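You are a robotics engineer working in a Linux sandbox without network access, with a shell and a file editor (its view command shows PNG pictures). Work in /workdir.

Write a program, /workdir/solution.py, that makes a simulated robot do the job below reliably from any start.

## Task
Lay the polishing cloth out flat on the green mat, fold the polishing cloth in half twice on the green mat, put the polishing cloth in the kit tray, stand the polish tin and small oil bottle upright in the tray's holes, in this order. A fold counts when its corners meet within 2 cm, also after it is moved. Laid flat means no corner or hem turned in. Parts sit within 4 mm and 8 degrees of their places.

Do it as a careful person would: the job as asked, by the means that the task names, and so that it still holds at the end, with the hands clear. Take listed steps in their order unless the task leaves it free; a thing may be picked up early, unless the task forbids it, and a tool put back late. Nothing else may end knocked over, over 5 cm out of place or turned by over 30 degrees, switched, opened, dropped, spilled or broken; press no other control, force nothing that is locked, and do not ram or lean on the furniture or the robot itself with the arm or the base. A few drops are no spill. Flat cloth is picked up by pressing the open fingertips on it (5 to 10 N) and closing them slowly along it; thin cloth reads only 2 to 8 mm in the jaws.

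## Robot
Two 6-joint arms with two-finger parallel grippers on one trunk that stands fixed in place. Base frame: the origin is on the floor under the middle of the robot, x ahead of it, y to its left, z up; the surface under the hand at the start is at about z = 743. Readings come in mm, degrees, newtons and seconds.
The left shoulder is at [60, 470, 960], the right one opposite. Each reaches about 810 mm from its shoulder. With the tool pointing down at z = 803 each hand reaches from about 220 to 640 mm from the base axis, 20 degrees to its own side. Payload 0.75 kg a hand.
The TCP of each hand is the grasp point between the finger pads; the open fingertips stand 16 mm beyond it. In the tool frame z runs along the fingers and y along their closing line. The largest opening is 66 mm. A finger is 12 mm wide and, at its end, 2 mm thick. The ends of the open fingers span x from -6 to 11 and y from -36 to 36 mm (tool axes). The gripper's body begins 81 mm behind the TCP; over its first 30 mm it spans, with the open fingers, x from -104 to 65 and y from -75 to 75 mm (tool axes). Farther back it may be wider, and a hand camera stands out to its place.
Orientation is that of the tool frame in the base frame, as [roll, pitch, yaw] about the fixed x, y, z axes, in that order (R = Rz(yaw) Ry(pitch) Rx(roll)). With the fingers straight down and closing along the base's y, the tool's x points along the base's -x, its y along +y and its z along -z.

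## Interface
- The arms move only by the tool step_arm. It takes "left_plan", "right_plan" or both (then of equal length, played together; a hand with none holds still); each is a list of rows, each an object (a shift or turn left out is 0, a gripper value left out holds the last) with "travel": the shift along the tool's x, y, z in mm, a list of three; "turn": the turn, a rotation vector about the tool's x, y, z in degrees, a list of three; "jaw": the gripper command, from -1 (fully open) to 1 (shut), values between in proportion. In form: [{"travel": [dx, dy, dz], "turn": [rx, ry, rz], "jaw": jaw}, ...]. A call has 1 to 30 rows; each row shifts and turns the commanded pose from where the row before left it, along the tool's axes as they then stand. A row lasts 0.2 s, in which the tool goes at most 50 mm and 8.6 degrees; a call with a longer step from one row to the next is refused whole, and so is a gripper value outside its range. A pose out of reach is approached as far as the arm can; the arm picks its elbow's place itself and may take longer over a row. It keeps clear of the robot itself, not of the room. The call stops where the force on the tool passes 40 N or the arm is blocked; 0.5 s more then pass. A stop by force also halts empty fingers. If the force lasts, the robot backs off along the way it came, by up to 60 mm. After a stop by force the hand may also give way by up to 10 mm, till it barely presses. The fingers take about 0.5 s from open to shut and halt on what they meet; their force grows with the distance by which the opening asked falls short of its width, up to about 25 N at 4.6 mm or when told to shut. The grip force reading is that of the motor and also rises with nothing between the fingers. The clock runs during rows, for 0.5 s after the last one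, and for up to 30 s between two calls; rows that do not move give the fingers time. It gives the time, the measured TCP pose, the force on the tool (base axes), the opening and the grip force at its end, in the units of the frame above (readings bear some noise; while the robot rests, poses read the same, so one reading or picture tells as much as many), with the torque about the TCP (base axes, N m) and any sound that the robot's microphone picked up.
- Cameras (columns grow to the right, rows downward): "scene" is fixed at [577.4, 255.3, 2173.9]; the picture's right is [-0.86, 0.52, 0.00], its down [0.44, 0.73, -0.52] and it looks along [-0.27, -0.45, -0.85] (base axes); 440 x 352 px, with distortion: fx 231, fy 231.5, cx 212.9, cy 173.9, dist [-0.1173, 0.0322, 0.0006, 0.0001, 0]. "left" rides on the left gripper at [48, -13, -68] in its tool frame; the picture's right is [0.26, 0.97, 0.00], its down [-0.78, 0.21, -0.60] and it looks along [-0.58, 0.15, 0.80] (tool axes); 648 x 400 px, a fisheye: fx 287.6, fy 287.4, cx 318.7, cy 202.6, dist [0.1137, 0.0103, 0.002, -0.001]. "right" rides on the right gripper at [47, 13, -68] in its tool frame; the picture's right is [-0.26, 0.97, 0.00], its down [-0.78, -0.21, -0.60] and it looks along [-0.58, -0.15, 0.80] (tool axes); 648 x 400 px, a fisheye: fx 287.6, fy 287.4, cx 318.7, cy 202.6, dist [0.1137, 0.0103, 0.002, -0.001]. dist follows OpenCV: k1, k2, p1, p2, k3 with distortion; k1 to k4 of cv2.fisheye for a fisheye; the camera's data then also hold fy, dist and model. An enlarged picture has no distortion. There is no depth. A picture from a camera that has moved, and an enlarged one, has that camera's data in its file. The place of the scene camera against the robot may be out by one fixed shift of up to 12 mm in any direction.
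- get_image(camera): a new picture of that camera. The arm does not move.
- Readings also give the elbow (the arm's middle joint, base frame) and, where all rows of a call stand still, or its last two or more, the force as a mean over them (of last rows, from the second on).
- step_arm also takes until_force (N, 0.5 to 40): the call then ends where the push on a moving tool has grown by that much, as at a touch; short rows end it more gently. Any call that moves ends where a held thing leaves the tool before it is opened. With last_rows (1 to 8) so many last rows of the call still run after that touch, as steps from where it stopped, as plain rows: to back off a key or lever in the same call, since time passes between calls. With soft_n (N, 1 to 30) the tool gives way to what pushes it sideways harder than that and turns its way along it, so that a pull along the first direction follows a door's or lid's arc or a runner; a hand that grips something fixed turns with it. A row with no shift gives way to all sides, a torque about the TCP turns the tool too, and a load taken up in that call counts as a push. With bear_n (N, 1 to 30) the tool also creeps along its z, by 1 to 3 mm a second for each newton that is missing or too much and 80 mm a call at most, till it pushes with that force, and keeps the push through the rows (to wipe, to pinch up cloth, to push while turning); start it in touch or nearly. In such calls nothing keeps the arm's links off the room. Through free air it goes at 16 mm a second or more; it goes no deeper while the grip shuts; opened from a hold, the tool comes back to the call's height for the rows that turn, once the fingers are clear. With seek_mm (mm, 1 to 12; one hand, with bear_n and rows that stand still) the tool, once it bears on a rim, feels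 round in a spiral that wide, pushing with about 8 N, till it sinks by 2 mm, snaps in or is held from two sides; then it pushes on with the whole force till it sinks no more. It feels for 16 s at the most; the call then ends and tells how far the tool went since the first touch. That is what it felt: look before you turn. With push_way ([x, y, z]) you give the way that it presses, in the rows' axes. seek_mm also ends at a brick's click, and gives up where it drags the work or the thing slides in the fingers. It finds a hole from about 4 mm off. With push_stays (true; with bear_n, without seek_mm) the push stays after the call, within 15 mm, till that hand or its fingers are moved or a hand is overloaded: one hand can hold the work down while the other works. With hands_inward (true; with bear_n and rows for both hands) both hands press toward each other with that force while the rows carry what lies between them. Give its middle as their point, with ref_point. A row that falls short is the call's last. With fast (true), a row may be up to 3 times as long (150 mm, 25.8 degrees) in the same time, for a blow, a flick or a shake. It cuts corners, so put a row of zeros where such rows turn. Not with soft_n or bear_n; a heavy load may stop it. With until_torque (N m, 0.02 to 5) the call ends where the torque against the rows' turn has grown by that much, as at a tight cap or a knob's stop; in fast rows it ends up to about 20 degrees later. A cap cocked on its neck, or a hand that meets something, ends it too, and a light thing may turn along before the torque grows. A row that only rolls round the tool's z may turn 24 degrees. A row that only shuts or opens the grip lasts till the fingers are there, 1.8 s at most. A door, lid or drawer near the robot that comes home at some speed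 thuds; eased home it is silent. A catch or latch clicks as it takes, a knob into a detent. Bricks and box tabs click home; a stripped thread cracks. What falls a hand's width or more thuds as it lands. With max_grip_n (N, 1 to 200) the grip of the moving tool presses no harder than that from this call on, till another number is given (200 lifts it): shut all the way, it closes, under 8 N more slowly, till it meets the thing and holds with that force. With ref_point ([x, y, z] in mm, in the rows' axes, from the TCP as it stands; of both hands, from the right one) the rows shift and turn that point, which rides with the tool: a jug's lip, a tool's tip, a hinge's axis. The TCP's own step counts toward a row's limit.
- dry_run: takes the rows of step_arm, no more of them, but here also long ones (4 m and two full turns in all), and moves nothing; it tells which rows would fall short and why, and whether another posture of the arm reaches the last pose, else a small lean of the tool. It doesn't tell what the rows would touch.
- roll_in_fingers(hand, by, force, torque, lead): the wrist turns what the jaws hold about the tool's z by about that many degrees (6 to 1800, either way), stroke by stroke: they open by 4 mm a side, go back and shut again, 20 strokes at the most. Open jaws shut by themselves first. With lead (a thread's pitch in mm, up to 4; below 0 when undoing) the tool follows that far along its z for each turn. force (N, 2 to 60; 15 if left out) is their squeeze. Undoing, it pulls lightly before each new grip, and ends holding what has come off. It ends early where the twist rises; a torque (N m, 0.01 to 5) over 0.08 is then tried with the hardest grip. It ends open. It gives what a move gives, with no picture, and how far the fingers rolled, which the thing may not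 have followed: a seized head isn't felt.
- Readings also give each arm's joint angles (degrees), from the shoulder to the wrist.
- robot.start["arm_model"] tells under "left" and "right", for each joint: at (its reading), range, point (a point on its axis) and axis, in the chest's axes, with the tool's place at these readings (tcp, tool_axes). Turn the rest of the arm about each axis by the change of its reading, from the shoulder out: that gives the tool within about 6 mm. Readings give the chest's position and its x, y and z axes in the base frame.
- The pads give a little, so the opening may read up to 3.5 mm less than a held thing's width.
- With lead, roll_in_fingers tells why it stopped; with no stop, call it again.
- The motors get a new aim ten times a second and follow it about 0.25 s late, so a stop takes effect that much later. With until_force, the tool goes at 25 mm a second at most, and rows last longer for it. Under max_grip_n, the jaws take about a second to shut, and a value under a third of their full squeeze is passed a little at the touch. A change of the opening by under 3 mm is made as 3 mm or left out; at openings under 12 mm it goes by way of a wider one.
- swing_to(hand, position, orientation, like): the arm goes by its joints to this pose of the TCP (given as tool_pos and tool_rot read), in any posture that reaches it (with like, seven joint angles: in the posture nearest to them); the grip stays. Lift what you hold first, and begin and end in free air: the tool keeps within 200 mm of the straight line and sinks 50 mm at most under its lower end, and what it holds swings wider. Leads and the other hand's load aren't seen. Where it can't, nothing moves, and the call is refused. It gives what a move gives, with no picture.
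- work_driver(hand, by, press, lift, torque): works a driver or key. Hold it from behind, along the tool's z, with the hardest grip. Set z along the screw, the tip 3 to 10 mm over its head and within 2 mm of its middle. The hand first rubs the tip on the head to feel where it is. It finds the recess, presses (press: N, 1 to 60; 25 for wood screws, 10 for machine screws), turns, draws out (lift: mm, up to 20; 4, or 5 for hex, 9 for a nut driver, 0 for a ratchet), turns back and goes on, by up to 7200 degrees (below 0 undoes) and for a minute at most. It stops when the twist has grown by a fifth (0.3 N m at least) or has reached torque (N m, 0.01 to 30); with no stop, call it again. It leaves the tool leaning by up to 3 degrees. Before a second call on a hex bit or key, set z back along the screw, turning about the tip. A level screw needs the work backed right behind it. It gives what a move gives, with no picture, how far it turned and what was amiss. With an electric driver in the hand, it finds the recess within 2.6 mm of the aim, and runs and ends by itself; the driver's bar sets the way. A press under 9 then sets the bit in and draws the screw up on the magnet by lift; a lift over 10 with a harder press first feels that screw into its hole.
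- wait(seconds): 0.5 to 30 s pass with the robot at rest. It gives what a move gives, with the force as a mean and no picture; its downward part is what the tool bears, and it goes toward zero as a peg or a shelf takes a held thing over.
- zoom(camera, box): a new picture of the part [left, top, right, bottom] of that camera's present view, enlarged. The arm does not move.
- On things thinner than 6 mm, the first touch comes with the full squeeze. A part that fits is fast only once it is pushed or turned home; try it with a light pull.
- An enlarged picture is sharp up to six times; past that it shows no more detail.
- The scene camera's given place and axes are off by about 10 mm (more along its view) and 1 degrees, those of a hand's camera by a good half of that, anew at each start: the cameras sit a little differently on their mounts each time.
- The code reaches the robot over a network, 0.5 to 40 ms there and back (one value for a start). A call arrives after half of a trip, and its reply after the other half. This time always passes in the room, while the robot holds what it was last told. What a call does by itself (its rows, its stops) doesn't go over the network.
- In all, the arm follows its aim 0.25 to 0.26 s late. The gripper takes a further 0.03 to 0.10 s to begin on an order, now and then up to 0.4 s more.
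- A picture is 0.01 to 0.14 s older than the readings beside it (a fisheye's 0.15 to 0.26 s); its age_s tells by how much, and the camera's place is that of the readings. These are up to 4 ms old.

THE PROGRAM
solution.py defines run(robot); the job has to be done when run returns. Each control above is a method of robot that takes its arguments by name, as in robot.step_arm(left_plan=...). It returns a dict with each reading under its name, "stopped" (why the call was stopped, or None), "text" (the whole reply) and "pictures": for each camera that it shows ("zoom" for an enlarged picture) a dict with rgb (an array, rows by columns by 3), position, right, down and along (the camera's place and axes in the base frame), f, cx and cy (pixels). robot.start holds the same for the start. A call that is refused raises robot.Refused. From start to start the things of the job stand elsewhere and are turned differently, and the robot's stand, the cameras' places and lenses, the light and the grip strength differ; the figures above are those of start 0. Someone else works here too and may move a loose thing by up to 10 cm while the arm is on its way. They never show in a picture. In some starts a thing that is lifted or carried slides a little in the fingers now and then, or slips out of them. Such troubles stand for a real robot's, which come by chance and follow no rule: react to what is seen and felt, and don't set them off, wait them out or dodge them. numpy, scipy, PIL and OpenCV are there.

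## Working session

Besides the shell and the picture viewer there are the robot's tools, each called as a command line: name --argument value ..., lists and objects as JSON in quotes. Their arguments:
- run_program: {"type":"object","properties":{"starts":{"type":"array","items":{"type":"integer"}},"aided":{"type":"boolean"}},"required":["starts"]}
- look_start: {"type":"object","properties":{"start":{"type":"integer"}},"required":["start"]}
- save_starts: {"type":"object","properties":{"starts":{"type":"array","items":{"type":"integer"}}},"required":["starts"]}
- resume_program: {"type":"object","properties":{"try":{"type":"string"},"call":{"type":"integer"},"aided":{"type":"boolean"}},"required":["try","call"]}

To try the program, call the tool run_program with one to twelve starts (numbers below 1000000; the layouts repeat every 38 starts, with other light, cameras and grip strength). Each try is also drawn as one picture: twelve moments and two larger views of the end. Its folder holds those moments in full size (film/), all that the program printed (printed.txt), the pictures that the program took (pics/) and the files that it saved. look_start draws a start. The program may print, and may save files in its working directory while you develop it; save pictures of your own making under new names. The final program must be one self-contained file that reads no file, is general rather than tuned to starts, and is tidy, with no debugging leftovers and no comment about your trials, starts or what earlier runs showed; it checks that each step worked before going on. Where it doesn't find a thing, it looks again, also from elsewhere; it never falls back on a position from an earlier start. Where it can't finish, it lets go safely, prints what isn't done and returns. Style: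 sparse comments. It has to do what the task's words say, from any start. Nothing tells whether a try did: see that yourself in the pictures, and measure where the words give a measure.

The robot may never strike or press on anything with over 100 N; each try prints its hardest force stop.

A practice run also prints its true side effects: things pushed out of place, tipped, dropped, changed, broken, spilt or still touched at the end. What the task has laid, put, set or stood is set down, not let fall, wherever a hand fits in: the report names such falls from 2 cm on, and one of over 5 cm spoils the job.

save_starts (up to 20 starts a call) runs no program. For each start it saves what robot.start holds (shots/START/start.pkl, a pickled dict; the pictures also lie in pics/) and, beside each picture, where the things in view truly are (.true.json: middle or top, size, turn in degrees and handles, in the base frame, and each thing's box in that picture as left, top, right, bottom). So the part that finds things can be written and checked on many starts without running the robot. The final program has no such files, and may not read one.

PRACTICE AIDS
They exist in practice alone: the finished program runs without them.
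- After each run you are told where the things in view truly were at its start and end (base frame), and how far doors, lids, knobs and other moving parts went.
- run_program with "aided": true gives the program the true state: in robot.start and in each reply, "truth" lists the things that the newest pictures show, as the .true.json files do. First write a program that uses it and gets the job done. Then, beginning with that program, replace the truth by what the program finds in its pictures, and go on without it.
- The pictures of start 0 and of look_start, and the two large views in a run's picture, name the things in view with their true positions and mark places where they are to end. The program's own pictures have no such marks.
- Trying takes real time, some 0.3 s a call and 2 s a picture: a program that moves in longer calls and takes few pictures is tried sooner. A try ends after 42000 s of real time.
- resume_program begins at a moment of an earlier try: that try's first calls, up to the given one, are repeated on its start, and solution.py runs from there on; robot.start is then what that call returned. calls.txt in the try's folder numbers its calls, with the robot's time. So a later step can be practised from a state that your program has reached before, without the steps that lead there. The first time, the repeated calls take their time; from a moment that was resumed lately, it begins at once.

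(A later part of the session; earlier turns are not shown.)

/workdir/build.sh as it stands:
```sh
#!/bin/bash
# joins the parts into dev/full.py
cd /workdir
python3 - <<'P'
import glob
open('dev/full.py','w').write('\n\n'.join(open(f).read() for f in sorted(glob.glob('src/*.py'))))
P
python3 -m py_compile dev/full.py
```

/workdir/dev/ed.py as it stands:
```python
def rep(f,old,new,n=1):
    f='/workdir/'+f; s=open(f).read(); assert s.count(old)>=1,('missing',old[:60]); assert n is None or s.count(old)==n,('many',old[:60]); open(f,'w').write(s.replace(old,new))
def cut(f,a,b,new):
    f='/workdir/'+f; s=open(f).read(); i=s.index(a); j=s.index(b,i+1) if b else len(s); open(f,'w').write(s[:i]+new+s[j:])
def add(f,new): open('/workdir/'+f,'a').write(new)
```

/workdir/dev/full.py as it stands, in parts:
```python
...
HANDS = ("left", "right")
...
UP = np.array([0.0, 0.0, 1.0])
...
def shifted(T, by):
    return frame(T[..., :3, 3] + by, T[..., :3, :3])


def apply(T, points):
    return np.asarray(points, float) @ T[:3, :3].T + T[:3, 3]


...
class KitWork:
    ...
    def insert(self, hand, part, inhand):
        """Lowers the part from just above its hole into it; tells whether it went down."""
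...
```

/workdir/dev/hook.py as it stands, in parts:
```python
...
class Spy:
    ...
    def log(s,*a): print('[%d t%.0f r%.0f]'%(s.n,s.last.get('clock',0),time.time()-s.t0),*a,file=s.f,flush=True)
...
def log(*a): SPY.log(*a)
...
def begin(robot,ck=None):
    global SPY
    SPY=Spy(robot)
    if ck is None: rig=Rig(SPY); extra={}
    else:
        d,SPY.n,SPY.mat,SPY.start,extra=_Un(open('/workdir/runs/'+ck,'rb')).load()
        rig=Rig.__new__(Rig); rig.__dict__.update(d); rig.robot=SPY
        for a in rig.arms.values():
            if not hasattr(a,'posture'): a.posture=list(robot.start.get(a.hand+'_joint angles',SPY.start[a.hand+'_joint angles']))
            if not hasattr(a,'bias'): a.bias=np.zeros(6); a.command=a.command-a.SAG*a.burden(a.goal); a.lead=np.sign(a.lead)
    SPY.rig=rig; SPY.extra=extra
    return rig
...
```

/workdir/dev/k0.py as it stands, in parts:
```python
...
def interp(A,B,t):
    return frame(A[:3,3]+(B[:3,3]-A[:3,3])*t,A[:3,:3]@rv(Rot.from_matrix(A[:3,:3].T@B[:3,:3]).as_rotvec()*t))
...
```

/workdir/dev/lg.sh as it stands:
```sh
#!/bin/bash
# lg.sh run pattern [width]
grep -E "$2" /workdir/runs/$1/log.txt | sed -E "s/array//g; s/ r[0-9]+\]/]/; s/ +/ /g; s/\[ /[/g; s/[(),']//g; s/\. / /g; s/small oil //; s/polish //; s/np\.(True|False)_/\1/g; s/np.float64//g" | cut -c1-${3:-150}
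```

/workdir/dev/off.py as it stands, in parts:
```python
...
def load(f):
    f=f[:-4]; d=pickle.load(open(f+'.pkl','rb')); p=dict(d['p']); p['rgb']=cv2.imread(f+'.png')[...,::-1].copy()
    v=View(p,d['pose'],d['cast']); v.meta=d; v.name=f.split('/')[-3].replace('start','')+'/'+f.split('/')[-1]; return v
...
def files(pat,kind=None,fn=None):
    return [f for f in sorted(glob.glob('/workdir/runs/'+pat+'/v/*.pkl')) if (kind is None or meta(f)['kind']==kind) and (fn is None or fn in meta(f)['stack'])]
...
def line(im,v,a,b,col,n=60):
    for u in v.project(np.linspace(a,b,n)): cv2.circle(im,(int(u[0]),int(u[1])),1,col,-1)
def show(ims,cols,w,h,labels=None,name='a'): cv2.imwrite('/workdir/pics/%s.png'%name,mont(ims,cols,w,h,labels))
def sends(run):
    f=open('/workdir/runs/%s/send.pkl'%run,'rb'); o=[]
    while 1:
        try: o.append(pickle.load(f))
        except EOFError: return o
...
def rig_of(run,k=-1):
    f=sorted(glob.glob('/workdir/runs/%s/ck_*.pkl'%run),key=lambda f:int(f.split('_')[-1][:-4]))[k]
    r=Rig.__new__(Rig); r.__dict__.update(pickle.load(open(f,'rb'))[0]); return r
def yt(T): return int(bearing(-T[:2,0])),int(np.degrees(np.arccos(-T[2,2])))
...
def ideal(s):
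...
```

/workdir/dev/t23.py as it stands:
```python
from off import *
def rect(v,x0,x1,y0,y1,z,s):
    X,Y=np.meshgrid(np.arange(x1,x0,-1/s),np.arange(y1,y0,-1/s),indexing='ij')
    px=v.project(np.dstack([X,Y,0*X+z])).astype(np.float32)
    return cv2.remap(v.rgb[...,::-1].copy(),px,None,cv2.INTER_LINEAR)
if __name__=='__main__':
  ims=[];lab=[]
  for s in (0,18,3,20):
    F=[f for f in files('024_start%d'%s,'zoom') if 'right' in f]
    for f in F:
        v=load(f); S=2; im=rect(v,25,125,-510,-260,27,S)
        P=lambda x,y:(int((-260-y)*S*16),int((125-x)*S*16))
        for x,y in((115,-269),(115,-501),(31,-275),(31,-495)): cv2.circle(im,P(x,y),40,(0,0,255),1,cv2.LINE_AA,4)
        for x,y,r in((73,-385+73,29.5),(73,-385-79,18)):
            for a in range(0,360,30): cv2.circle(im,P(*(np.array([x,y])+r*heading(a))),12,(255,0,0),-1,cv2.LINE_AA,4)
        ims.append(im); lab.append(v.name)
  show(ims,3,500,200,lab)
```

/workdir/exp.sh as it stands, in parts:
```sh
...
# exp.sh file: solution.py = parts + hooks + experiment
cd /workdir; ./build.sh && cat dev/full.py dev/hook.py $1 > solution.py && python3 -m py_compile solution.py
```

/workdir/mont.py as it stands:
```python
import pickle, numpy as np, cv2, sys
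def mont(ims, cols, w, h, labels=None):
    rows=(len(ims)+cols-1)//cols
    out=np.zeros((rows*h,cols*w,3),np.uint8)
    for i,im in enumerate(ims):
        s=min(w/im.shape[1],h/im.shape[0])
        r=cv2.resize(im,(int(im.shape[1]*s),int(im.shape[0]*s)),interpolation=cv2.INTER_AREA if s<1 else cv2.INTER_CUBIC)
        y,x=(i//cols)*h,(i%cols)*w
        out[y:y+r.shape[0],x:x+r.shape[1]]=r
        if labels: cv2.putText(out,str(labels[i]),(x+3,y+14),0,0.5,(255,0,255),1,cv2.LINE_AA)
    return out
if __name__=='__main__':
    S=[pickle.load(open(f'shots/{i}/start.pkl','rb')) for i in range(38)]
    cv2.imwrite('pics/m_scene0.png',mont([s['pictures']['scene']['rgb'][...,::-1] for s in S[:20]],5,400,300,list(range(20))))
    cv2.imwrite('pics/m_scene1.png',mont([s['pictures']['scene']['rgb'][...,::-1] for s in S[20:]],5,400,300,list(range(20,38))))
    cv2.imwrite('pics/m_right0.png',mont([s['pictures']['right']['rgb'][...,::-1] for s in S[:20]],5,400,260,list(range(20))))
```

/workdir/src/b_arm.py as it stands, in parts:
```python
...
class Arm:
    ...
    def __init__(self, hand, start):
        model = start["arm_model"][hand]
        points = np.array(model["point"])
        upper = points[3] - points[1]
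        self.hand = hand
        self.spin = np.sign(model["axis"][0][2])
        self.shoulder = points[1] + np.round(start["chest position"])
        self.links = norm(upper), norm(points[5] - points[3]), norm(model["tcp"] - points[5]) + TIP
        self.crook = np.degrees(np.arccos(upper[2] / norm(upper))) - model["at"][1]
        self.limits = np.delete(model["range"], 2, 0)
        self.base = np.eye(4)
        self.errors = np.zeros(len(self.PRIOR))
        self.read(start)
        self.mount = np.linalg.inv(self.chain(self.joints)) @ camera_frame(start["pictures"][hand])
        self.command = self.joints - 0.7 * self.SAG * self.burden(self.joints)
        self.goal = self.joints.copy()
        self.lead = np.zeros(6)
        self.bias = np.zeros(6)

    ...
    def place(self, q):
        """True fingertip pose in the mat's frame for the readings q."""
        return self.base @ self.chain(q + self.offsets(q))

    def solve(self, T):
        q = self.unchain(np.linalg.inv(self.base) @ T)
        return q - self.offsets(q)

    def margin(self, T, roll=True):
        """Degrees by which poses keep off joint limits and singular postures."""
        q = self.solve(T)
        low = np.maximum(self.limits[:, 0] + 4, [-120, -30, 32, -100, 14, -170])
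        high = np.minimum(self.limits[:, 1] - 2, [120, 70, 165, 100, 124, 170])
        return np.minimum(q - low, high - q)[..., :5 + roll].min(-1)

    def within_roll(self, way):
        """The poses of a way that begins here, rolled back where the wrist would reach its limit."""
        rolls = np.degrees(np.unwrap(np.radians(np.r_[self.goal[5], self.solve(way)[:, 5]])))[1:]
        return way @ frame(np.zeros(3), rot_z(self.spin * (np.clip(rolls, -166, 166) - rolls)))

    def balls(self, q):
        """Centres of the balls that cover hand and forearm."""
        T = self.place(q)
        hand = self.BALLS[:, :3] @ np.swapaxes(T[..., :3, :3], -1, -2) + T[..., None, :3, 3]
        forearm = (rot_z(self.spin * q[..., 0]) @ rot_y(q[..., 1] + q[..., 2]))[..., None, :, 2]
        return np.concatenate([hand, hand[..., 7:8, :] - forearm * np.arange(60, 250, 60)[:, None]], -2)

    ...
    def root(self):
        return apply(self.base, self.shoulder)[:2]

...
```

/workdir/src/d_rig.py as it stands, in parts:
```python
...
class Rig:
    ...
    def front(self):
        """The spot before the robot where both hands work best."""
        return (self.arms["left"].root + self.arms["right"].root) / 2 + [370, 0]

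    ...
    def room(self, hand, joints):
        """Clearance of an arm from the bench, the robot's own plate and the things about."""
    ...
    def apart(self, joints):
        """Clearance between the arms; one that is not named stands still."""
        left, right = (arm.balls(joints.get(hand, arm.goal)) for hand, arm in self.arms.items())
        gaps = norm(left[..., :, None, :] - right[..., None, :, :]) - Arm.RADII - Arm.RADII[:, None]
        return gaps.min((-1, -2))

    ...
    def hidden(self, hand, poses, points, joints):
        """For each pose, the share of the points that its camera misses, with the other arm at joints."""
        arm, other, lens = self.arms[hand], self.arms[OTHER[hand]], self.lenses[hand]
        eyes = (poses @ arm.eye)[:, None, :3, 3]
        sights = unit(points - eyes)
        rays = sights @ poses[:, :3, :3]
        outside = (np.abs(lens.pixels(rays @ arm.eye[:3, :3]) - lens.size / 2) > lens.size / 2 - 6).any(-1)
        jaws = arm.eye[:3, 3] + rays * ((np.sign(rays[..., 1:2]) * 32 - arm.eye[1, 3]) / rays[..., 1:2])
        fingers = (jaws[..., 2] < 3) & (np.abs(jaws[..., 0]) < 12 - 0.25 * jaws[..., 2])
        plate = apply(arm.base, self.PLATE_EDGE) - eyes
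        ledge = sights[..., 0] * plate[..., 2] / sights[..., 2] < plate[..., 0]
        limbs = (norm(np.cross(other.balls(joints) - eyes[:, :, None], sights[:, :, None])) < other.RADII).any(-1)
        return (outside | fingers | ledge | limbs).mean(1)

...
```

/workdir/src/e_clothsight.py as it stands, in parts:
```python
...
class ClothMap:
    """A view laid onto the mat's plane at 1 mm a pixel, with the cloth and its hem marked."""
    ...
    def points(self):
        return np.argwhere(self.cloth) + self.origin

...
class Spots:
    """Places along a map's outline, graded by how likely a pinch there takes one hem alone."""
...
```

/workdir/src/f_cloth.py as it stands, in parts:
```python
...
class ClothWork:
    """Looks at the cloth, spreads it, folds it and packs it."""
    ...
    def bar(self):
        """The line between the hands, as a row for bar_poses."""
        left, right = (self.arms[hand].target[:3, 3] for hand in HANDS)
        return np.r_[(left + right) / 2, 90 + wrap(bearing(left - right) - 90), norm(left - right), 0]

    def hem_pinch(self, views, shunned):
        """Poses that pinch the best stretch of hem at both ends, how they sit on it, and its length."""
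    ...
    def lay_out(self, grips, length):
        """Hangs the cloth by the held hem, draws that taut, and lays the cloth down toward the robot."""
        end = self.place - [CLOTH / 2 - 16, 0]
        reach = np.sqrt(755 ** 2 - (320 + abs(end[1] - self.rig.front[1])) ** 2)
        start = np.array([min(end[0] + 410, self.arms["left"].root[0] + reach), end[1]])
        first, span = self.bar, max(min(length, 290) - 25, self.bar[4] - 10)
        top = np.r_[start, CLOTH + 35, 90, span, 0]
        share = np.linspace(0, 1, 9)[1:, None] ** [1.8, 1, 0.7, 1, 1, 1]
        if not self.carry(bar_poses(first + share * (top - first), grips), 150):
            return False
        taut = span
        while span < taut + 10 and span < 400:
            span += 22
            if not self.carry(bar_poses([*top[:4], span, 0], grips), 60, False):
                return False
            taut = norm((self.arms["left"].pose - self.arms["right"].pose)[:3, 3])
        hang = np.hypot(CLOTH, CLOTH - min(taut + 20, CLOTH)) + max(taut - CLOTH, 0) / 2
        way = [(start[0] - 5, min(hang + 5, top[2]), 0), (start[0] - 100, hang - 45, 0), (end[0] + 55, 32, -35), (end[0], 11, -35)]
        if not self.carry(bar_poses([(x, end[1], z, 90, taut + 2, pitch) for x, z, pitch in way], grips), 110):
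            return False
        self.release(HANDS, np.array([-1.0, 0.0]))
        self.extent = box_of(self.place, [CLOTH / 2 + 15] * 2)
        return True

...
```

run_program --starts '[0,1,2,3,5,18,25,6]' --aided true

```text
start 0: the program ran to its end; ended at 176 s after 97 calls; force stops 0; side effects: none; picture: runs/029_start0/film.png
truly, at the start (base frame, mm): polishing cloth middle [527.0, -31.0, 758.0], its own corners [[487.0, 74.0, 751.0], [524.0, -35.0, 744.0], [611.0, -105.0, 747.0], [472.0, 26.0, 749.0]], 24% lying open; green mat top [493.0, -19.0, 743.0], turned -90.0 degrees; kit tray top [414.0, -404.0, 745.0], turned -90.0 degrees; polish tin middle [313.0, 280.0, 754.0], turned -92.0 degrees; small oil bottle middle [448.0, 271.0, 777.0], turned 172.0 degrees; kit tray middle [453.0, -404.0, 755.0], turned -90.0 degrees
truly, at the end (base frame, mm): polishing cloth middle [453.0, -26.0, 744.0], its own corners [[293.0, 139.0, 745.0], [617.0, 128.0, 750.0], [610.0, -196.0, 744.0], [292.0, -169.0, 753.0]], 97% lying open; green mat top [493.0, -19.0, 743.0], turned -90.0 degrees; kit tray top [414.0, -404.0, 745.0], turned -90.0 degrees; polish tin middle [313.0, 280.0, 754.0], turned -92.0 degrees; small oil bottle middle [448.0, 271.0, 777.0], turned 172.0 degrees; kit tray middle [453.0, -404.0, 755.0], turned -90.0 degrees
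flat

start 1: the program ran to its end; ended at 160 s after 95 calls; force stops 0; side effects: none; picture: runs/029_start1/film.png
truly, at the start (base frame, mm): polishing cloth middle [370.0, 15.0, 760.0], its own corners [[332.0, 120.0, 744.0], [368.0, 17.0, 744.0], [432.0, -127.0, 744.0], [307.0, 67.0, 744.0]], 27% lying open; green mat top [393.0, 81.0, 743.0], turned -90.0 degrees; kit tray top [314.0, -304.0, 745.0], turned -90.0 degrees; polish tin middle [351.0, 391.0, 754.0], turned -119.0 degrees; small oil bottle middle [595.0, 386.0, 777.0], turned -56.0 degrees; four-slot shelf middle [383.0, 780.0, 746.0], turned -90.0 degrees; three-slot shelf middle [473.0, 780.0, 746.0], turned -90.0 degrees; kit tray middle [353.0, -304.0, 755.0], turned -90.0 degrees; sample fob middle [554.0, 766.0, 760.0], turned -90.0 degrees; sample fob middle [554.0, 719.0, 760.0], turned -90.0 degrees; yellow sample disc middle [602.0, 731.0, 773.0], turned -90.0 degrees; red sample disc middle [602.0, 789.0, 773.0], turned -90.0 degrees; sample holder middle [578.0, 790.0, 748.0], turned -90.0 degrees
truly, at the end (base frame, mm): polishing cloth middle [446.0, 73.0, 750.0], its own corners [[635.0, 186.0, 746.0], [534.0, -52.0, 744.0], [276.0, -53.0, 744.0], [404.0, 100.0, 744.0]], 69% lying open; green mat top [393.0, 81.0, 743.0], turned -90.0 degrees; kit tray top [314.0, -304.0, 745.0], turned -90.0 degrees; polish tin middle [351.0, 391.0, 754.0], turned -119.0 degrees; small oil bottle middle [595.0, 386.0, 777.0], turned -56.0 degrees; kit tray middle [353.0, -304.0, 755.0], turned -90.0 degrees
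no clear way for the arms

start 2: the program ran to its end; ended at 280 s after 174 calls; force stops 0; side effects: none; picture: runs/029_start2/film.png
truly, at the start (base frame, mm): polishing cloth middle [461.0, 38.0, 761.0], its own corners [[397.0, 115.0, 745.0], [430.0, 17.0, 744.0], [559.0, -60.0, 744.0], [391.0, 71.0, 749.0]], 19% lying open; green mat top [443.0, 31.0, 743.0], turned -90.0 degrees; kit tray top [364.0, -354.0, 745.0], turned -90.0 degrees; polish tin middle [328.0, 341.0, 754.0], turned 94.0 degrees; small oil bottle middle [399.0, 339.0, 777.0], turned 99.0 degrees; kit tray middle [403.0, -354.0, 755.0], turned -90.0 degrees
truly, at the end (base frame, mm): polishing cloth middle [464.0, 21.0, 754.0], its own corners [[466.0, 3.0, 744.0], [313.0, 176.0, 751.0], [465.0, 61.0, 744.0], [588.0, -69.0, 744.0]], 45% lying open; green mat top [443.0, 31.0, 743.0], turned -90.0 degrees; kit tray top [364.0, -354.0, 745.0], turned -90.0 degrees; polish tin middle [328.0, 341.0, 754.0], turned 94.0 degrees; small oil bottle middle [399.0, 339.0, 777.0], turned 99.0 degrees; kit tray middle [403.0, -354.0, 755.0], turned -90.0 degrees
the polishing cloth could not be laid flat

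start 3: the program ran to its end; ended at 155 s after 99 calls; force stops 0; side effects: none; picture: runs/029_start3/film.png
truly, at the start (base frame, mm): polishing cloth middle [380.0, 110.0, 761.0], its own corners [[317.0, 189.0, 744.0], [388.0, 115.0, 744.0], [488.0, 10.0, 744.0], [319.0, 130.0, 748.0]], 21% lying open; green mat top [443.0, 131.0, 743.0], turned -90.0 degrees; kit tray top [364.0, -254.0, 745.0], turned -90.0 degrees; polish tin middle [497.0, 422.0, 754.0], turned 90.0 degrees; small oil bottle middle [262.0, 423.0, 777.0], turned -114.0 degrees; kit tray middle [403.0, -254.0, 755.0], turned -90.0 degrees
truly, at the end (base frame, mm): polishing cloth middle [454.0, 76.0, 744.0], its own corners [[619.0, 239.0, 746.0], [611.0, -79.0, 744.0], [289.0, -84.0, 749.0], [291.0, 235.0, 746.0]], 97% lying open; green mat top [443.0, 131.0, 743.0], turned -90.0 degrees; kit tray top [364.0, -254.0, 745.0], turned -90.0 degrees; polish tin middle [497.0, 422.0, 754.0], turned 90.0 degrees; small oil bottle middle [262.0, 423.0, 777.0], turned -114.0 degrees; kit tray middle [403.0, -254.0, 755.0], turned -90.0 degrees
flat

start 5: the program ran to its end; ended at 233 s after 130 calls; force stops 0; side effects: none; picture: runs/029_start5/film.png
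truly, at the start (base frame, mm): polishing cloth middle [582.0, -43.0, 759.0], its own corners [[525.0, 72.0, 744.0], [584.0, -44.0, 744.0], [669.0, -143.0, 744.0], [479.0, -66.0, 744.0]], 30% lying open; green mat top [493.0, -19.0, 743.0], turned -90.0 degrees; kit tray top [414.0, -404.0, 745.0], turned -90.0 degrees; polish tin middle [427.0, 292.0, 754.0], turned 145.0 degrees; small oil bottle middle [528.0, 276.0, 777.0], turned 164.0 degrees; kit tray middle [453.0, -404.0, 755.0], turned -90.0 degrees
truly, at the end (base frame, mm): polishing cloth middle [430.0, 0.0, 744.0], its own corners [[591.0, 163.0, 747.0], [581.0, -153.0, 751.0], [271.0, -163.0, 753.0], [279.0, 148.0, 744.0]], 99% lying open; green mat top [493.0, -19.0, 743.0], turned -90.0 degrees; kit tray top [414.0, -404.0, 745.0], turned -90.0 degrees; polish tin middle [427.0, 292.0, 754.0], turned 145.0 degrees; small oil bottle middle [528.0, 276.0, 777.0], turned 164.0 degrees
flat

start 18: the program ran to its end; ended at 210 s after 124 calls; force stops 1, the hardest at 40 N; side effects: care cloth is still touched; picture: runs/029_start18/film.png
truly, at the start (base frame, mm): polishing cloth middle [522.0, -119.0, 756.0], its own corners [[451.0, -15.0, 744.0], [534.0, -125.0, 744.0], [637.0, -224.0, 744.0], [450.0, -128.0, 744.0]], 28% lying open; green mat top [543.0, -69.0, 743.0], turned -90.0 degrees; kit tray top [464.0, -454.0, 745.0], turned -90.0 degrees; polish tin middle [521.0, 280.0, 754.0], turned -161.0 degrees; small oil bottle middle [559.0, 208.0, 777.0], turned 171.0 degrees; four-slot shelf middle [533.0, 630.0, 746.0], turned -90.0 degrees; three-slot shelf middle [623.0, 630.0, 746.0], turned -90.0 degrees; kit tray middle [503.0, -454.0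, 755.0], turned -90.0 degrees; sample fob middle [704.0, 616.0, 760.0], turned -90.0 degrees; sample fob middle [704.0, 569.0, 760.0], turned -90.0 degrees; sample holder middle [728.0, 640.0, 748.0], turned -90.0 degrees; red sample disc middle [752.0, 639.0, 773.0], turned -90.0 degrees; yellow sample disc middle [752.0, 581.0, 773.0], turned -90.0 degrees
truly, at the end (base frame, mm): polishing cloth middle [360.0, 281.0, 789.0], its own corners [[368.0, 294.0, 965.0], [396.0, 280.0, 747.0], [364.0, 103.0, 744.0], [458.0, 397.0, 744.0]], 35% lying open; green mat top [543.0, -69.0, 743.0], turned -90.0 degrees; kit tray top [464.0, -454.0, 745.0], turned -90.0 degrees; polish tin middle [521.0, 280.0, 754.0], turned -161.0 degrees; small oil bottle middle [559.0, 208.0, 777.0], turned 171.0 degrees; four-slot shelf middle [533.0, 630.0, 746.0], turned -90.0 degrees
a move was out of reach or in the way of something
EXC Failure('an arm was stopped on its way')

start 25: the program ran to its end; ended at 80 s after 51 calls; force stops 0; side effects: care cloth is still touched; picture: runs/029_start25/film.png
truly, at the start (base frame, mm): polishing cloth middle [459.0, 85.0, 756.0], its own corners [[372.0, 138.0, 744.0], [453.0, 63.0, 744.0], [587.0, 59.0, 749.0], [372.0, 69.0, 744.0]], 25% lying open; green mat top [493.0, 81.0, 743.0], turned -90.0 degrees; kit tray top [414.0, -304.0, 745.0], turned -90.0 degrees; polish tin middle [329.0, 388.0, 754.0], turned 165.0 degrees; small oil bottle middle [512.0, 371.0, 777.0], turned 117.0 degrees
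truly, at the end (base frame, mm): polishing cloth middle [609.0, 222.0, 828.0], its own corners [[597.0, 247.0, 744.0], [628.0, 104.0, 744.0], [595.0, 199.0, 754.0], [605.0, 204.0, 1057.0]], 20% lying open; green mat top [493.0, 81.0, 743.0], turned -90.0 degrees; kit tray top [414.0, -304.0, 745.0], turned -90.0 degrees; polish tin middle [329.0, 388.0, 754.0], turned 165.0 degrees; small oil bottle middle [512.0, 371.0, 777.0], turned 117.0 degrees; kit tray middle [453.0, -304.0, 755.0], turned -90.0 degrees; teak offcut middle [868.0, -279.0, 751.0], turned -102.0 degrees; enamel can middle [878.0, -419.0, 767.0], turned -81.0 degrees
a move was out of reach or in the way of something
EXC Failure('an arm was stopped on its way')

start 6: the program ran to its end; ended at 72 s after 49 calls; force stops 0; side effects: care cloth is still touched; picture: runs/029_start6/film.png
truly, at the start (base frame, mm): polishing cloth middle [494.0, 169.0, 757.0], its own corners [[416.0, 234.0, 744.0], [474.0, 151.0, 744.0], [638.0, 131.0, 747.0], [410.0, 172.0, 744.0]], 25% lying open; green mat top [443.0, 131.0, 743.0], turned -90.0 degrees; kit tray top [364.0, -254.0, 745.0], turned -90.0 degrees; polish tin middle [304.0, 443.0, 754.0], turned -39.0 degrees; small oil bottle middle [390.0, 459.0, 777.0], turned -9.0 degrees; kit tray middle [403.0, -254.0, 755.0], turned -90.0 degrees
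truly, at the end (base frame, mm): polishing cloth middle [523.0, -42.0, 770.0], its own corners [[434.0, 84.0, 744.0], [529.0, -26.0, 744.0], [573.0, -51.0, 752.0], [495.0, -57.0, 761.0]], 23% lying open; green mat top [443.0, 131.0, 743.0], turned -90.0 degrees; kit tray top [364.0, -254.0, 745.0], turned -90.0 degrees; polish tin middle [304.0, 443.0, 754.0], turned -39.0 degrees; small oil bottle middle [390.0, 459.0, 777.0], turned -9.0 degrees; kit tray middle [403.0, -254.0, 755.0], turned -90.0 degrees; teak offcut middle [818.0, -229.0, 751.0], turned -102.0 degrees; enamel can middle [828.0, -369.0, 767.0], turned -81.0 degrees
a move was out of reach or in the way of something
EXC Failure('an arm was stopped on its way')
```

```bash
cd /workdir; cat > dev/sp.sh <<'E'
#!/bin/bash
# spread summary of a run
for d in /workdir/runs/$1_start*; do r=$(basename $d); echo == $r; /workdir/dev/lg.sh $r "${2:-patch|pinch |lay_out |trail |STOP|INFEAS}" 230 | sed -E 's/\[\[.*\]\]//; s/(patch u[0-9]{2}[.0-9]*).* (a0[.0-9]*).*/\1 \2/; s/(lay_out True [0-9]* [0-9]*).*/\1/; s/stopped in //; s/: the held thing.*/ held/; s/ t[0-9]+\]/]/' | tr '\n' ' '; echo; done
E
chmod +x dev/sp.sh; dev/sp.sh 029
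```

```text
== 029_start0
[34] patch u14.93 a0.24 [48] pinch True [2.0 1.8] [l [-25 28 3] -109 24 r [-30 -80 2] -48 17] [56] lay_out True 128 150 [69] patch u9.62 [319 191 323 200.] b [22 2 3 9.] r28 s18 a0.59 [85 97 100 96.]  0.59 [77] pinch True [1.5 2.4] [l [86 126 2] -173 17 r [-189 94 1] 7 6] [84] lay_out True 280 285 [97] patch u1.01 [322 325 326 324.] b [11 1 2 4.] r9 s10 a0.99 [100 100 100 100.]  0.97 
== 029_start1
[38] patch u14.12 a0.28 [45] pinch True [2.2 1.6] [l [-89 -29 3] -116 24 r [-69 -181 1] 145 6] [47] lay_out False 172 146 [0.3 1.6] [62] patch u13.70 a0.35 [69] pinch True [1.8 2.2] [l [43 -53 2] -100 11 r [103 -163 2] -47 17] [75] lay_out True 136 127 [88] patch u4.58 [304 319 300 271.] b [50 18 40 29.] r30 s24 a0.71 [92 73 52 53.]  0.69 [95] patch u4.71 [305 318 297 273.] b [52 18 40 29.] r30 s24 a0.71 [92 73 53 53.]  0.69 
== 029_start18
[38] patch u12.13 a0.29 [51] pinch True [2.9 2.3] [l [-83 61 2] -103 18 r [-4 -161 1] 152 0] [58] lay_out True 304 315 [71] patch u12.61 a0.72 [76] STOP step_arm row 5 left hand held [77] STOP swing_to stopped left hand held [87] pinch True [2.1 1.8] [l [18 93 3] -29 24 r [-45 -166 1] 60 0] [93] lay_out True 320 276 [106] patch u8.50 [336 325 207 342.] b [17 4 6 0.] r11 s70 a0.82 [100 98 100 27.]  0.81 [120] pinch True [2.1 1.3] [l [-25 235 2] 9 11 r [-156 177 3] 23 29] [120] INFEASIBLE rows [28 29 30 31 32 33 34 35] of 36 apart 28 [left [163.8 90.6 355.7] [35.7 52.8 35.2 -72.1 10.3 170.6] m-11 r10 right [160.4 -42.6 355.7] [24.3 42.8 38.6 29.1 36.3 -92.8] m3 r62] [122] STOP step_arm row 10 left hand: the force on the tool passed  
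== 029_start2
[38] patch u17.70 a0.19 [44] STOP step_arm row 4 left hand held [48] pinch True [2.2 65.9] [l [-50 24 1] -106 0] [52] trail None [65] patch u12.24 a0.26 [70] STOP step_arm row 4 right hand held [75] pinch True [1.8 1.8] [l [-120 157 1] -119 0 r [-12 -56 1] 179 0] [84] lay_out True 276 300 [97] patch u5.93 [243 326 312 318.] b [3 3 5 9.] r8 s10 a0.84 [100 100 100 66.]  0.83 [104] pinch True [1.5 1.7] [l [120 76 2] -99 18 r [78 -213 1] 78 0] [105] STOP step_arm row 13 left hand held [107] lay_out False 300 286 [0.0 1.5] [122] patch u12.33 a0.42 [129] pinch True [1.8 2.0] [l [-6 -28 3] -75 24 r [28 -133 2] -21 17] [136] lay_out True 124 123 [149] patch u8.31 [326 276 323 216.] b [41 4 4 5.] r33 s8 a0.73 [0 100 100 80.]  0.72 [157] pinch True [1.8 65.7] [l [-164 15 1] -79 0] [161] trail None [174] patch u11.75 a0.47 
== 029_start25
[38] patch u12.08 a0.25 [46] pinch True [1.1 1.9] [l [-111 -26 3] 106 30 r [-6 -91 2] -5 18] [48] INFEASIBLE rows [2] of 16 apart 90 [left [218  2.8 361 ] [27.2 44.9 41.2 40.2 22.7 60.8] m4 r294 right [218  -112.8 361 ] [40  55.7 33.6 -104.8 20.3 166 ] m-5 r242] [49] STOP step_arm row 13 right hand held 
== 029_start3
[38] patch u16.27 a0.21 [45] STOP step_arm row 2 left hand held [51] STOP step_arm row 2 left hand held [62] pinch False [0.0 2.0] [l [-121 -8 1] -90 0 r [56 -120 2] 48 18] [74] patch u12.17 a0.24 [81] pinch True [1.5 2.0] [l [-143 -25 1] -77 0 r [65 -109 3] 50 24] [90] lay_out True 272 301 [99] patch u0.70 [319 316 327 322.] b [0 2 1 1.] r6 s5 a0.98 [100 100 100 100.]  0.97 
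== 029_start5
[38] patch u10.16 a0.32 [45] pinch True [2.2 1.8] [l [-6 -59 4] -69 36 r [153 -156 3] 49 24] [53] lay_out True 216 223 [66] patch u4.00 [332 339 320 270.] b [17 24 2 10.] r18 s19 a0.92 [63 100 100 93.]  0.91 [79] pinch True [1.8 2.2] [l [105 149 3] -80 24 r [122 -126 3] 77 29] [86] lay_out True 288 292 [99] patch u1.16 [326 327 320 325.] b [13 3 7 9.] r9 s11 a0.99 [100 100 100 97.]  0.98 [106] STOP step_arm row 2 right hand held [114] pinch True [1.8 1.4] [l [105 125 3] -76 29 r [78 -155 1] 87 6] [121] lay_out True 292 296 [130] patch u0.92 [320 330 329 319.] b [2 10 4 10.] r8 s6 a0.99 [99 99 99 98.]  0.99 
== 029_start6
[38] patch u12.12 a0.25 [45] pinch True [2.0 1.7] [l [-22 44 2] -139 11 r [78 -66 5] 28 42] [45] INFEASIBLE rows [35 36 37] of 38 apart 21 [left [251.7 23  358.1] [27.1 41  34.7 -1.3 49.1 -67.7] m1 r56 right [253.1 -131.9 358.1] [43.5 57.4 24.7 -66.3 23.3 168.6] m-15 r41] [47] STOP step_arm row 7 left hand held 
```

```bash
cd /workdir/dev && cat > t36.py <<'E'
# surveyed cloths with the pinch that followed: t36 'RUN*' filter(area,u)
from off import *
from t23 import rect
import re
ims=[];lab=[]
for run in sorted(sum([glob.glob('/workdir/runs/'+p) for p in sys.argv[1].split(',')],[])):
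    run=os.path.basename(run); S=sends(run); F=files(run,'zoom')
    L=[(int(m[1]),float(m[2]),float(m[3])) for m in (re.match(r'\[(\d+) .*\] patch u([\d.]+).* a(\d\.\d+)',l) for l in open('/workdir/runs/%s/log.txt'%run)) if m]
    for k,(n,u,a) in enumerate(L):
        if not eval(sys.argv[2]): continue
        v=load([f for f in F if int(os.path.basename(f)[:4])<=n][-1]); c=ClothMap(v).points(); c=(c.min(0)+c.max(0))/2
        R=int(sys.argv[3]) if len(sys.argv)>3 else 215; s=130/R; im=rect(v,c[0]-R,c[0]+R,c[1]-R,c[1]+R,2,2*s); im=cv2.resize(im,(260,260),interpolation=cv2.INTER_AREA); P=lambda p:(int((c[1]+R-p[1])*s),int((c[0]+R-p[0])*s))
        for h,col in zip(HANDS,((255,0,0),(0,0,255))):
            J=[x for x in S if x['h']==h and n<x['n']<(L[k+1][0] if k+1<len(L) else 1e9) and 'jaws' in x['by'] and 'pinch' in x['by']]
            if J: cv2.line(im,P(apply(J[0]['P'],[0,13,0])),P(apply(J[0]['P'],[0,-13,0])),col,2)
        ims.append(im); lab.append('%s/%d u%.1f'%(run[9:],n,u))
show(ims,6,260,260,lab); print(len(ims))
E
python3 t36.py '029*' 'k>0'; tail -14 ../runs/029_start1/log.txt | grep -E "^    [a-z]" | cut -c1-100
```

```text
17
    elif self.pinch(*plan[:2]) and self.lay_out(*plan[2:]):
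    r=f(self,*a,**k); log(name,fmt(self,r,*a) if fmt else r); return r
    rig.swing(above(65), dict.fromkeys(poses, self.PINCH_GAP))
    raise Failure("no clear way for the arms")
```

View /workdir/pics/a.png

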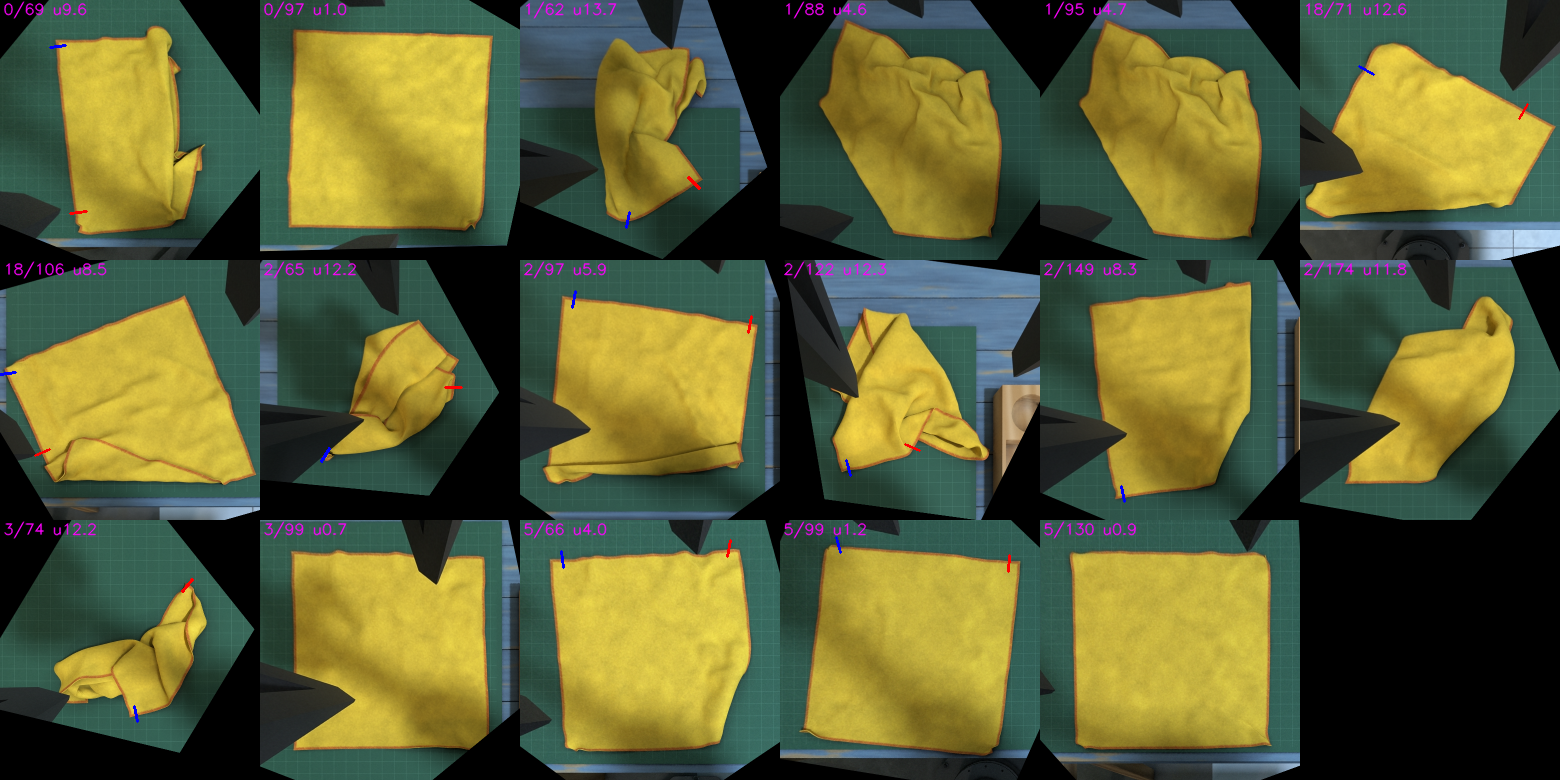

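```bash
cd /workdir && cat > /tmp/p.py <<'E'
import sys; sys.path.insert(0,'/workdir/dev')
from ed import *
f='src/b_arm.py'
cut(f,"    def margin(self","    def balls(",'''    def margin(self, T, roll=True):
        """Degrees by which poses keep off joint limits and singular postures."""
        q = self.solve(T)
        return np.minimum(q - self.low, self.high - q)[..., :5 + roll].min(-1)

    def within_limits(self, way):
        """The poses of a way that begins here, with each joint held back at its limit."""
        q = np.degrees(np.unwrap(np.radians(np.vstack([self.goal, self.solve(way)])), axis=0))
        return self.place(np.clip(q[1:], self.low - 1, self.high + 1))

''')
rep(f,'''        self.limits = np.delete(model["range"], 2, 0)
''','''        limits = np.delete(model["range"], 2, 0)
        self.low = np.maximum(limits[:, 0] + 4, [-120, -30, 32, -100, 14, -168])
        self.high = np.minimum(limits[:, 1] - 2, [120, 70, 165, 100, 124, 168])
''')
f='src/d_rig.py'
rep(f,"within_roll","within_limits")
rep(f,'''        eyes = (poses @ arm.eye)[:, None, :3, 3]
''','''        points = np.vstack([points, 0.4 * (points + np.roll(points, 1, 0)) + 0.2 * points.mean(0)])
        eyes = (poses @ arm.eye)[:, None, :3, 3]
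''')
f='src/f_cloth.py'
rep(f,'''        reach = np.sqrt(755 ** 2 - (320 + abs(end[1] - self.rig.front[1])) ** 2)
        start = np.array([min(end[0] + 410, self.arms["left"].root[0] + reach), end[1]])
        first, span = self.bar, max(min(length, 290) - 25, self.bar[4] - 10)
''','''        first, span = self.bar, max(min(length, 290) - 25, self.bar[4] - 10)
        aside = max(abs(end[1] - arm.root[1]) for arm in self.arms.values()) - span / 2
        reach = np.sqrt(np.interp(span, [120, 250], [720, 755]) ** 2 - aside ** 2)
        start = np.array([min(end[0] + 410, self.arms["left"].root[0] + reach), end[1]])
''')
E
python3 /tmp/p.py; ./build.sh; cd dev; cat > t37.py <<'E'
from off import *
import collections
print(sorted(collections.Counter(tuple(ideal(s).mat[:2].astype(int).tolist()) for s in range(38) if ideal(s)).items()))
print({s:tuple(ideal(s).mat[:2].astype(int).tolist()) for s in range(38) if ideal(s) and (ideal(s).mat[0]>480 or ideal(s).mat[1]>100)})
run='029_start1'; rig=rig_of(run); W=ClothWork(rig)
M=[ClothMap(load(f)) for f in files(run,'zoom')[-2:]]; plan=W.hem_pinch([Spots(*M),Spots(*M[::-1])],[])
E={h:rig.arms[h].solve(shifted(T,65*UP)) for h,T in plan[0].items()}
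print([(T[:3,3],yt(T),E[h],rig.arms[h].goal,rig.room(h,E[h])) for h,T in plan[0].items()],rig.apart(E))
H={h:a.solve(a.home) for h,a in rig.arms.items()}; J={h:np.linspace(H[h],E[h],12) for h in HANDS}
print(rig.apart(J).round(),*[(rig.room(h,J[h]).round(),rig.arms[h].place(J[h])[:,2,3].round()) for h in HANDS],sep='\n')
E
python3 t37.py
```

```text
[((393, -69), 2), ((393, -19), 5), ((393, 31), 2), ((393, 81), 5), ((393, 131), 1), ((443, -69), 3), ((443, -19), 2), ((443, 31), 6), ((443, 81), 2), ((443, 131), 2), ((493, -19), 5), ((493, 81), 1), ((543, -69), 1)]
{0: (493, -19), 3: (443, 131), 4: (493, -19), 5: (493, -19), 6: (443, 131), 18: (543, -69), 25: (493, 81), 26: (393, 131), 33: (493, -19), 34: (493, -19)}Traceback (most recent call last):
  File "/workdir/dev/t37.py", line 6, in <module>
    M=[ClothMap(load(f)) for f in files(run,'zoom')[-2:]]; plan=W.hem_pinch([Spots(*M),Spots(*M[::-1])],[])
                                                                ~~~~~~~~~~~^^^^^^^^^^^^^^^^^^^^^^^^^^^^^^^^
  File "/workdir/dev/full.py", line 1127, in hem_pinch
    cost, poses = self.pair_option(aims)
                  ~~~~~~~~~~~~~~~~^^^^^^
  File "/workdir/dev/full.py", line 1038, in pair_option
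    poses, costs = zip(*(self.pinch_options(hand, *aims[hand]) for hand in HANDS))
                   ~~~^^^^^^^^^^^^^^^^^^^^^^^^^^^^^^^^^^^^^^^^^^^^^^^^^^^^^^^^^^^^
  File "/workdir/dev/full.py", line 1038, in <genexpr>
    poses, costs = zip(*(self.pinch_options(hand, *aims[hand]) for hand in HANDS))
                         ~~~~~~~~~~~~~~~~~~^^^^^^^^^^^^^^^^^^^
  File "/workdir/dev/full.py", line 1033, in pinch_options
    ok = self.rig.clear_above(hand, poses)
  File "/workdir/dev/full.py", line 605, in clear_above
    return np.all([self.feasible({hand: shifted(poses, z * UP), **away}) for z in (-2, 65)], 0)
                   ~~~~~~~~~~~~~^^^^^^^^^^^^^^^^^^^^^^^^^^^^^^^^^^^^^^^^
  File "/workdir/dev/full.py", line 599, in feasible
    ok = ok & (self.arms[hand].margin(T) > -slack) & (self.room(hand, joints[hand]) > 6 - 3 * slack)
               ~~~~~~~~~~~~~~~~~~~~~~^^^
  File "/workdir/dev/full.py", line 249, in margin
    return np.minimum(q - self.low, self.high - q)[..., :5 + roll].min(-1)
                          ^^^^^^^^
AttributeError: 'Arm' object has no attribute 'low'
```

```bash
cd /workdir && cat > /tmp/p.py <<'E'
import sys; sys.path.insert(0,'/workdir/dev')
from ed import *
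fix="if not hasattr(a,'low'): a.low=np.maximum(a.limits[:,0]+4,[-120,-30,32,-100,14,-168]); a.high=np.minimum(a.limits[:,1]-2,[120,70,165,100,124,168])"
rep('dev/off.py',"[0]); return r","[0])\n    for a in r.arms.values():\n        "+fix+"\n    return r")
rep('dev/hook.py',"            if not hasattr(a,'bias')","            "+fix+"\n            if not hasattr(a,'bias')")
E
python3 /tmp/p.py; cd dev; python3 t37.py | tail -n +3
```

```text
[(array([ -94.82, -134.45,    1.  ]), (-30, 0), array([64.08, 54.81, 46.4 ,  3.43, 79.67, 33.55]), array([ 41.45,  33.36,  52.53,   2.21,  98.23, -32.47]), np.float64(78.53980888183523)), (array([ 117.6 , -127.6 ,    2.25]), (21, 11), array([45.  , 55.45, 45.73, -4.97, 66.99, 24.72]), array([ 54.96,  13.47,  60.7 ,   0.44,  95.57, -15.15]), np.float64(99.75602776479025))] 28.3338910164521
[596. 540. 478. 411. 341. 270. 199. 122.  51.  -2.   2.  28.]
(array([221., 224., 222., 225., 232., 238., 222., 202., 179., 155., 120.,  79.]), array([250., 247., 242., 233., 221., 206., 188., 168., 145., 121.,  94.,  66.]))
(array([225., 222., 216., 207., 195., 181., 163., 144., 124., 112., 110., 100.]), array([250., 247., 242., 233., 221., 206., 188., 168., 146., 121.,  95.,  67.]))
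```

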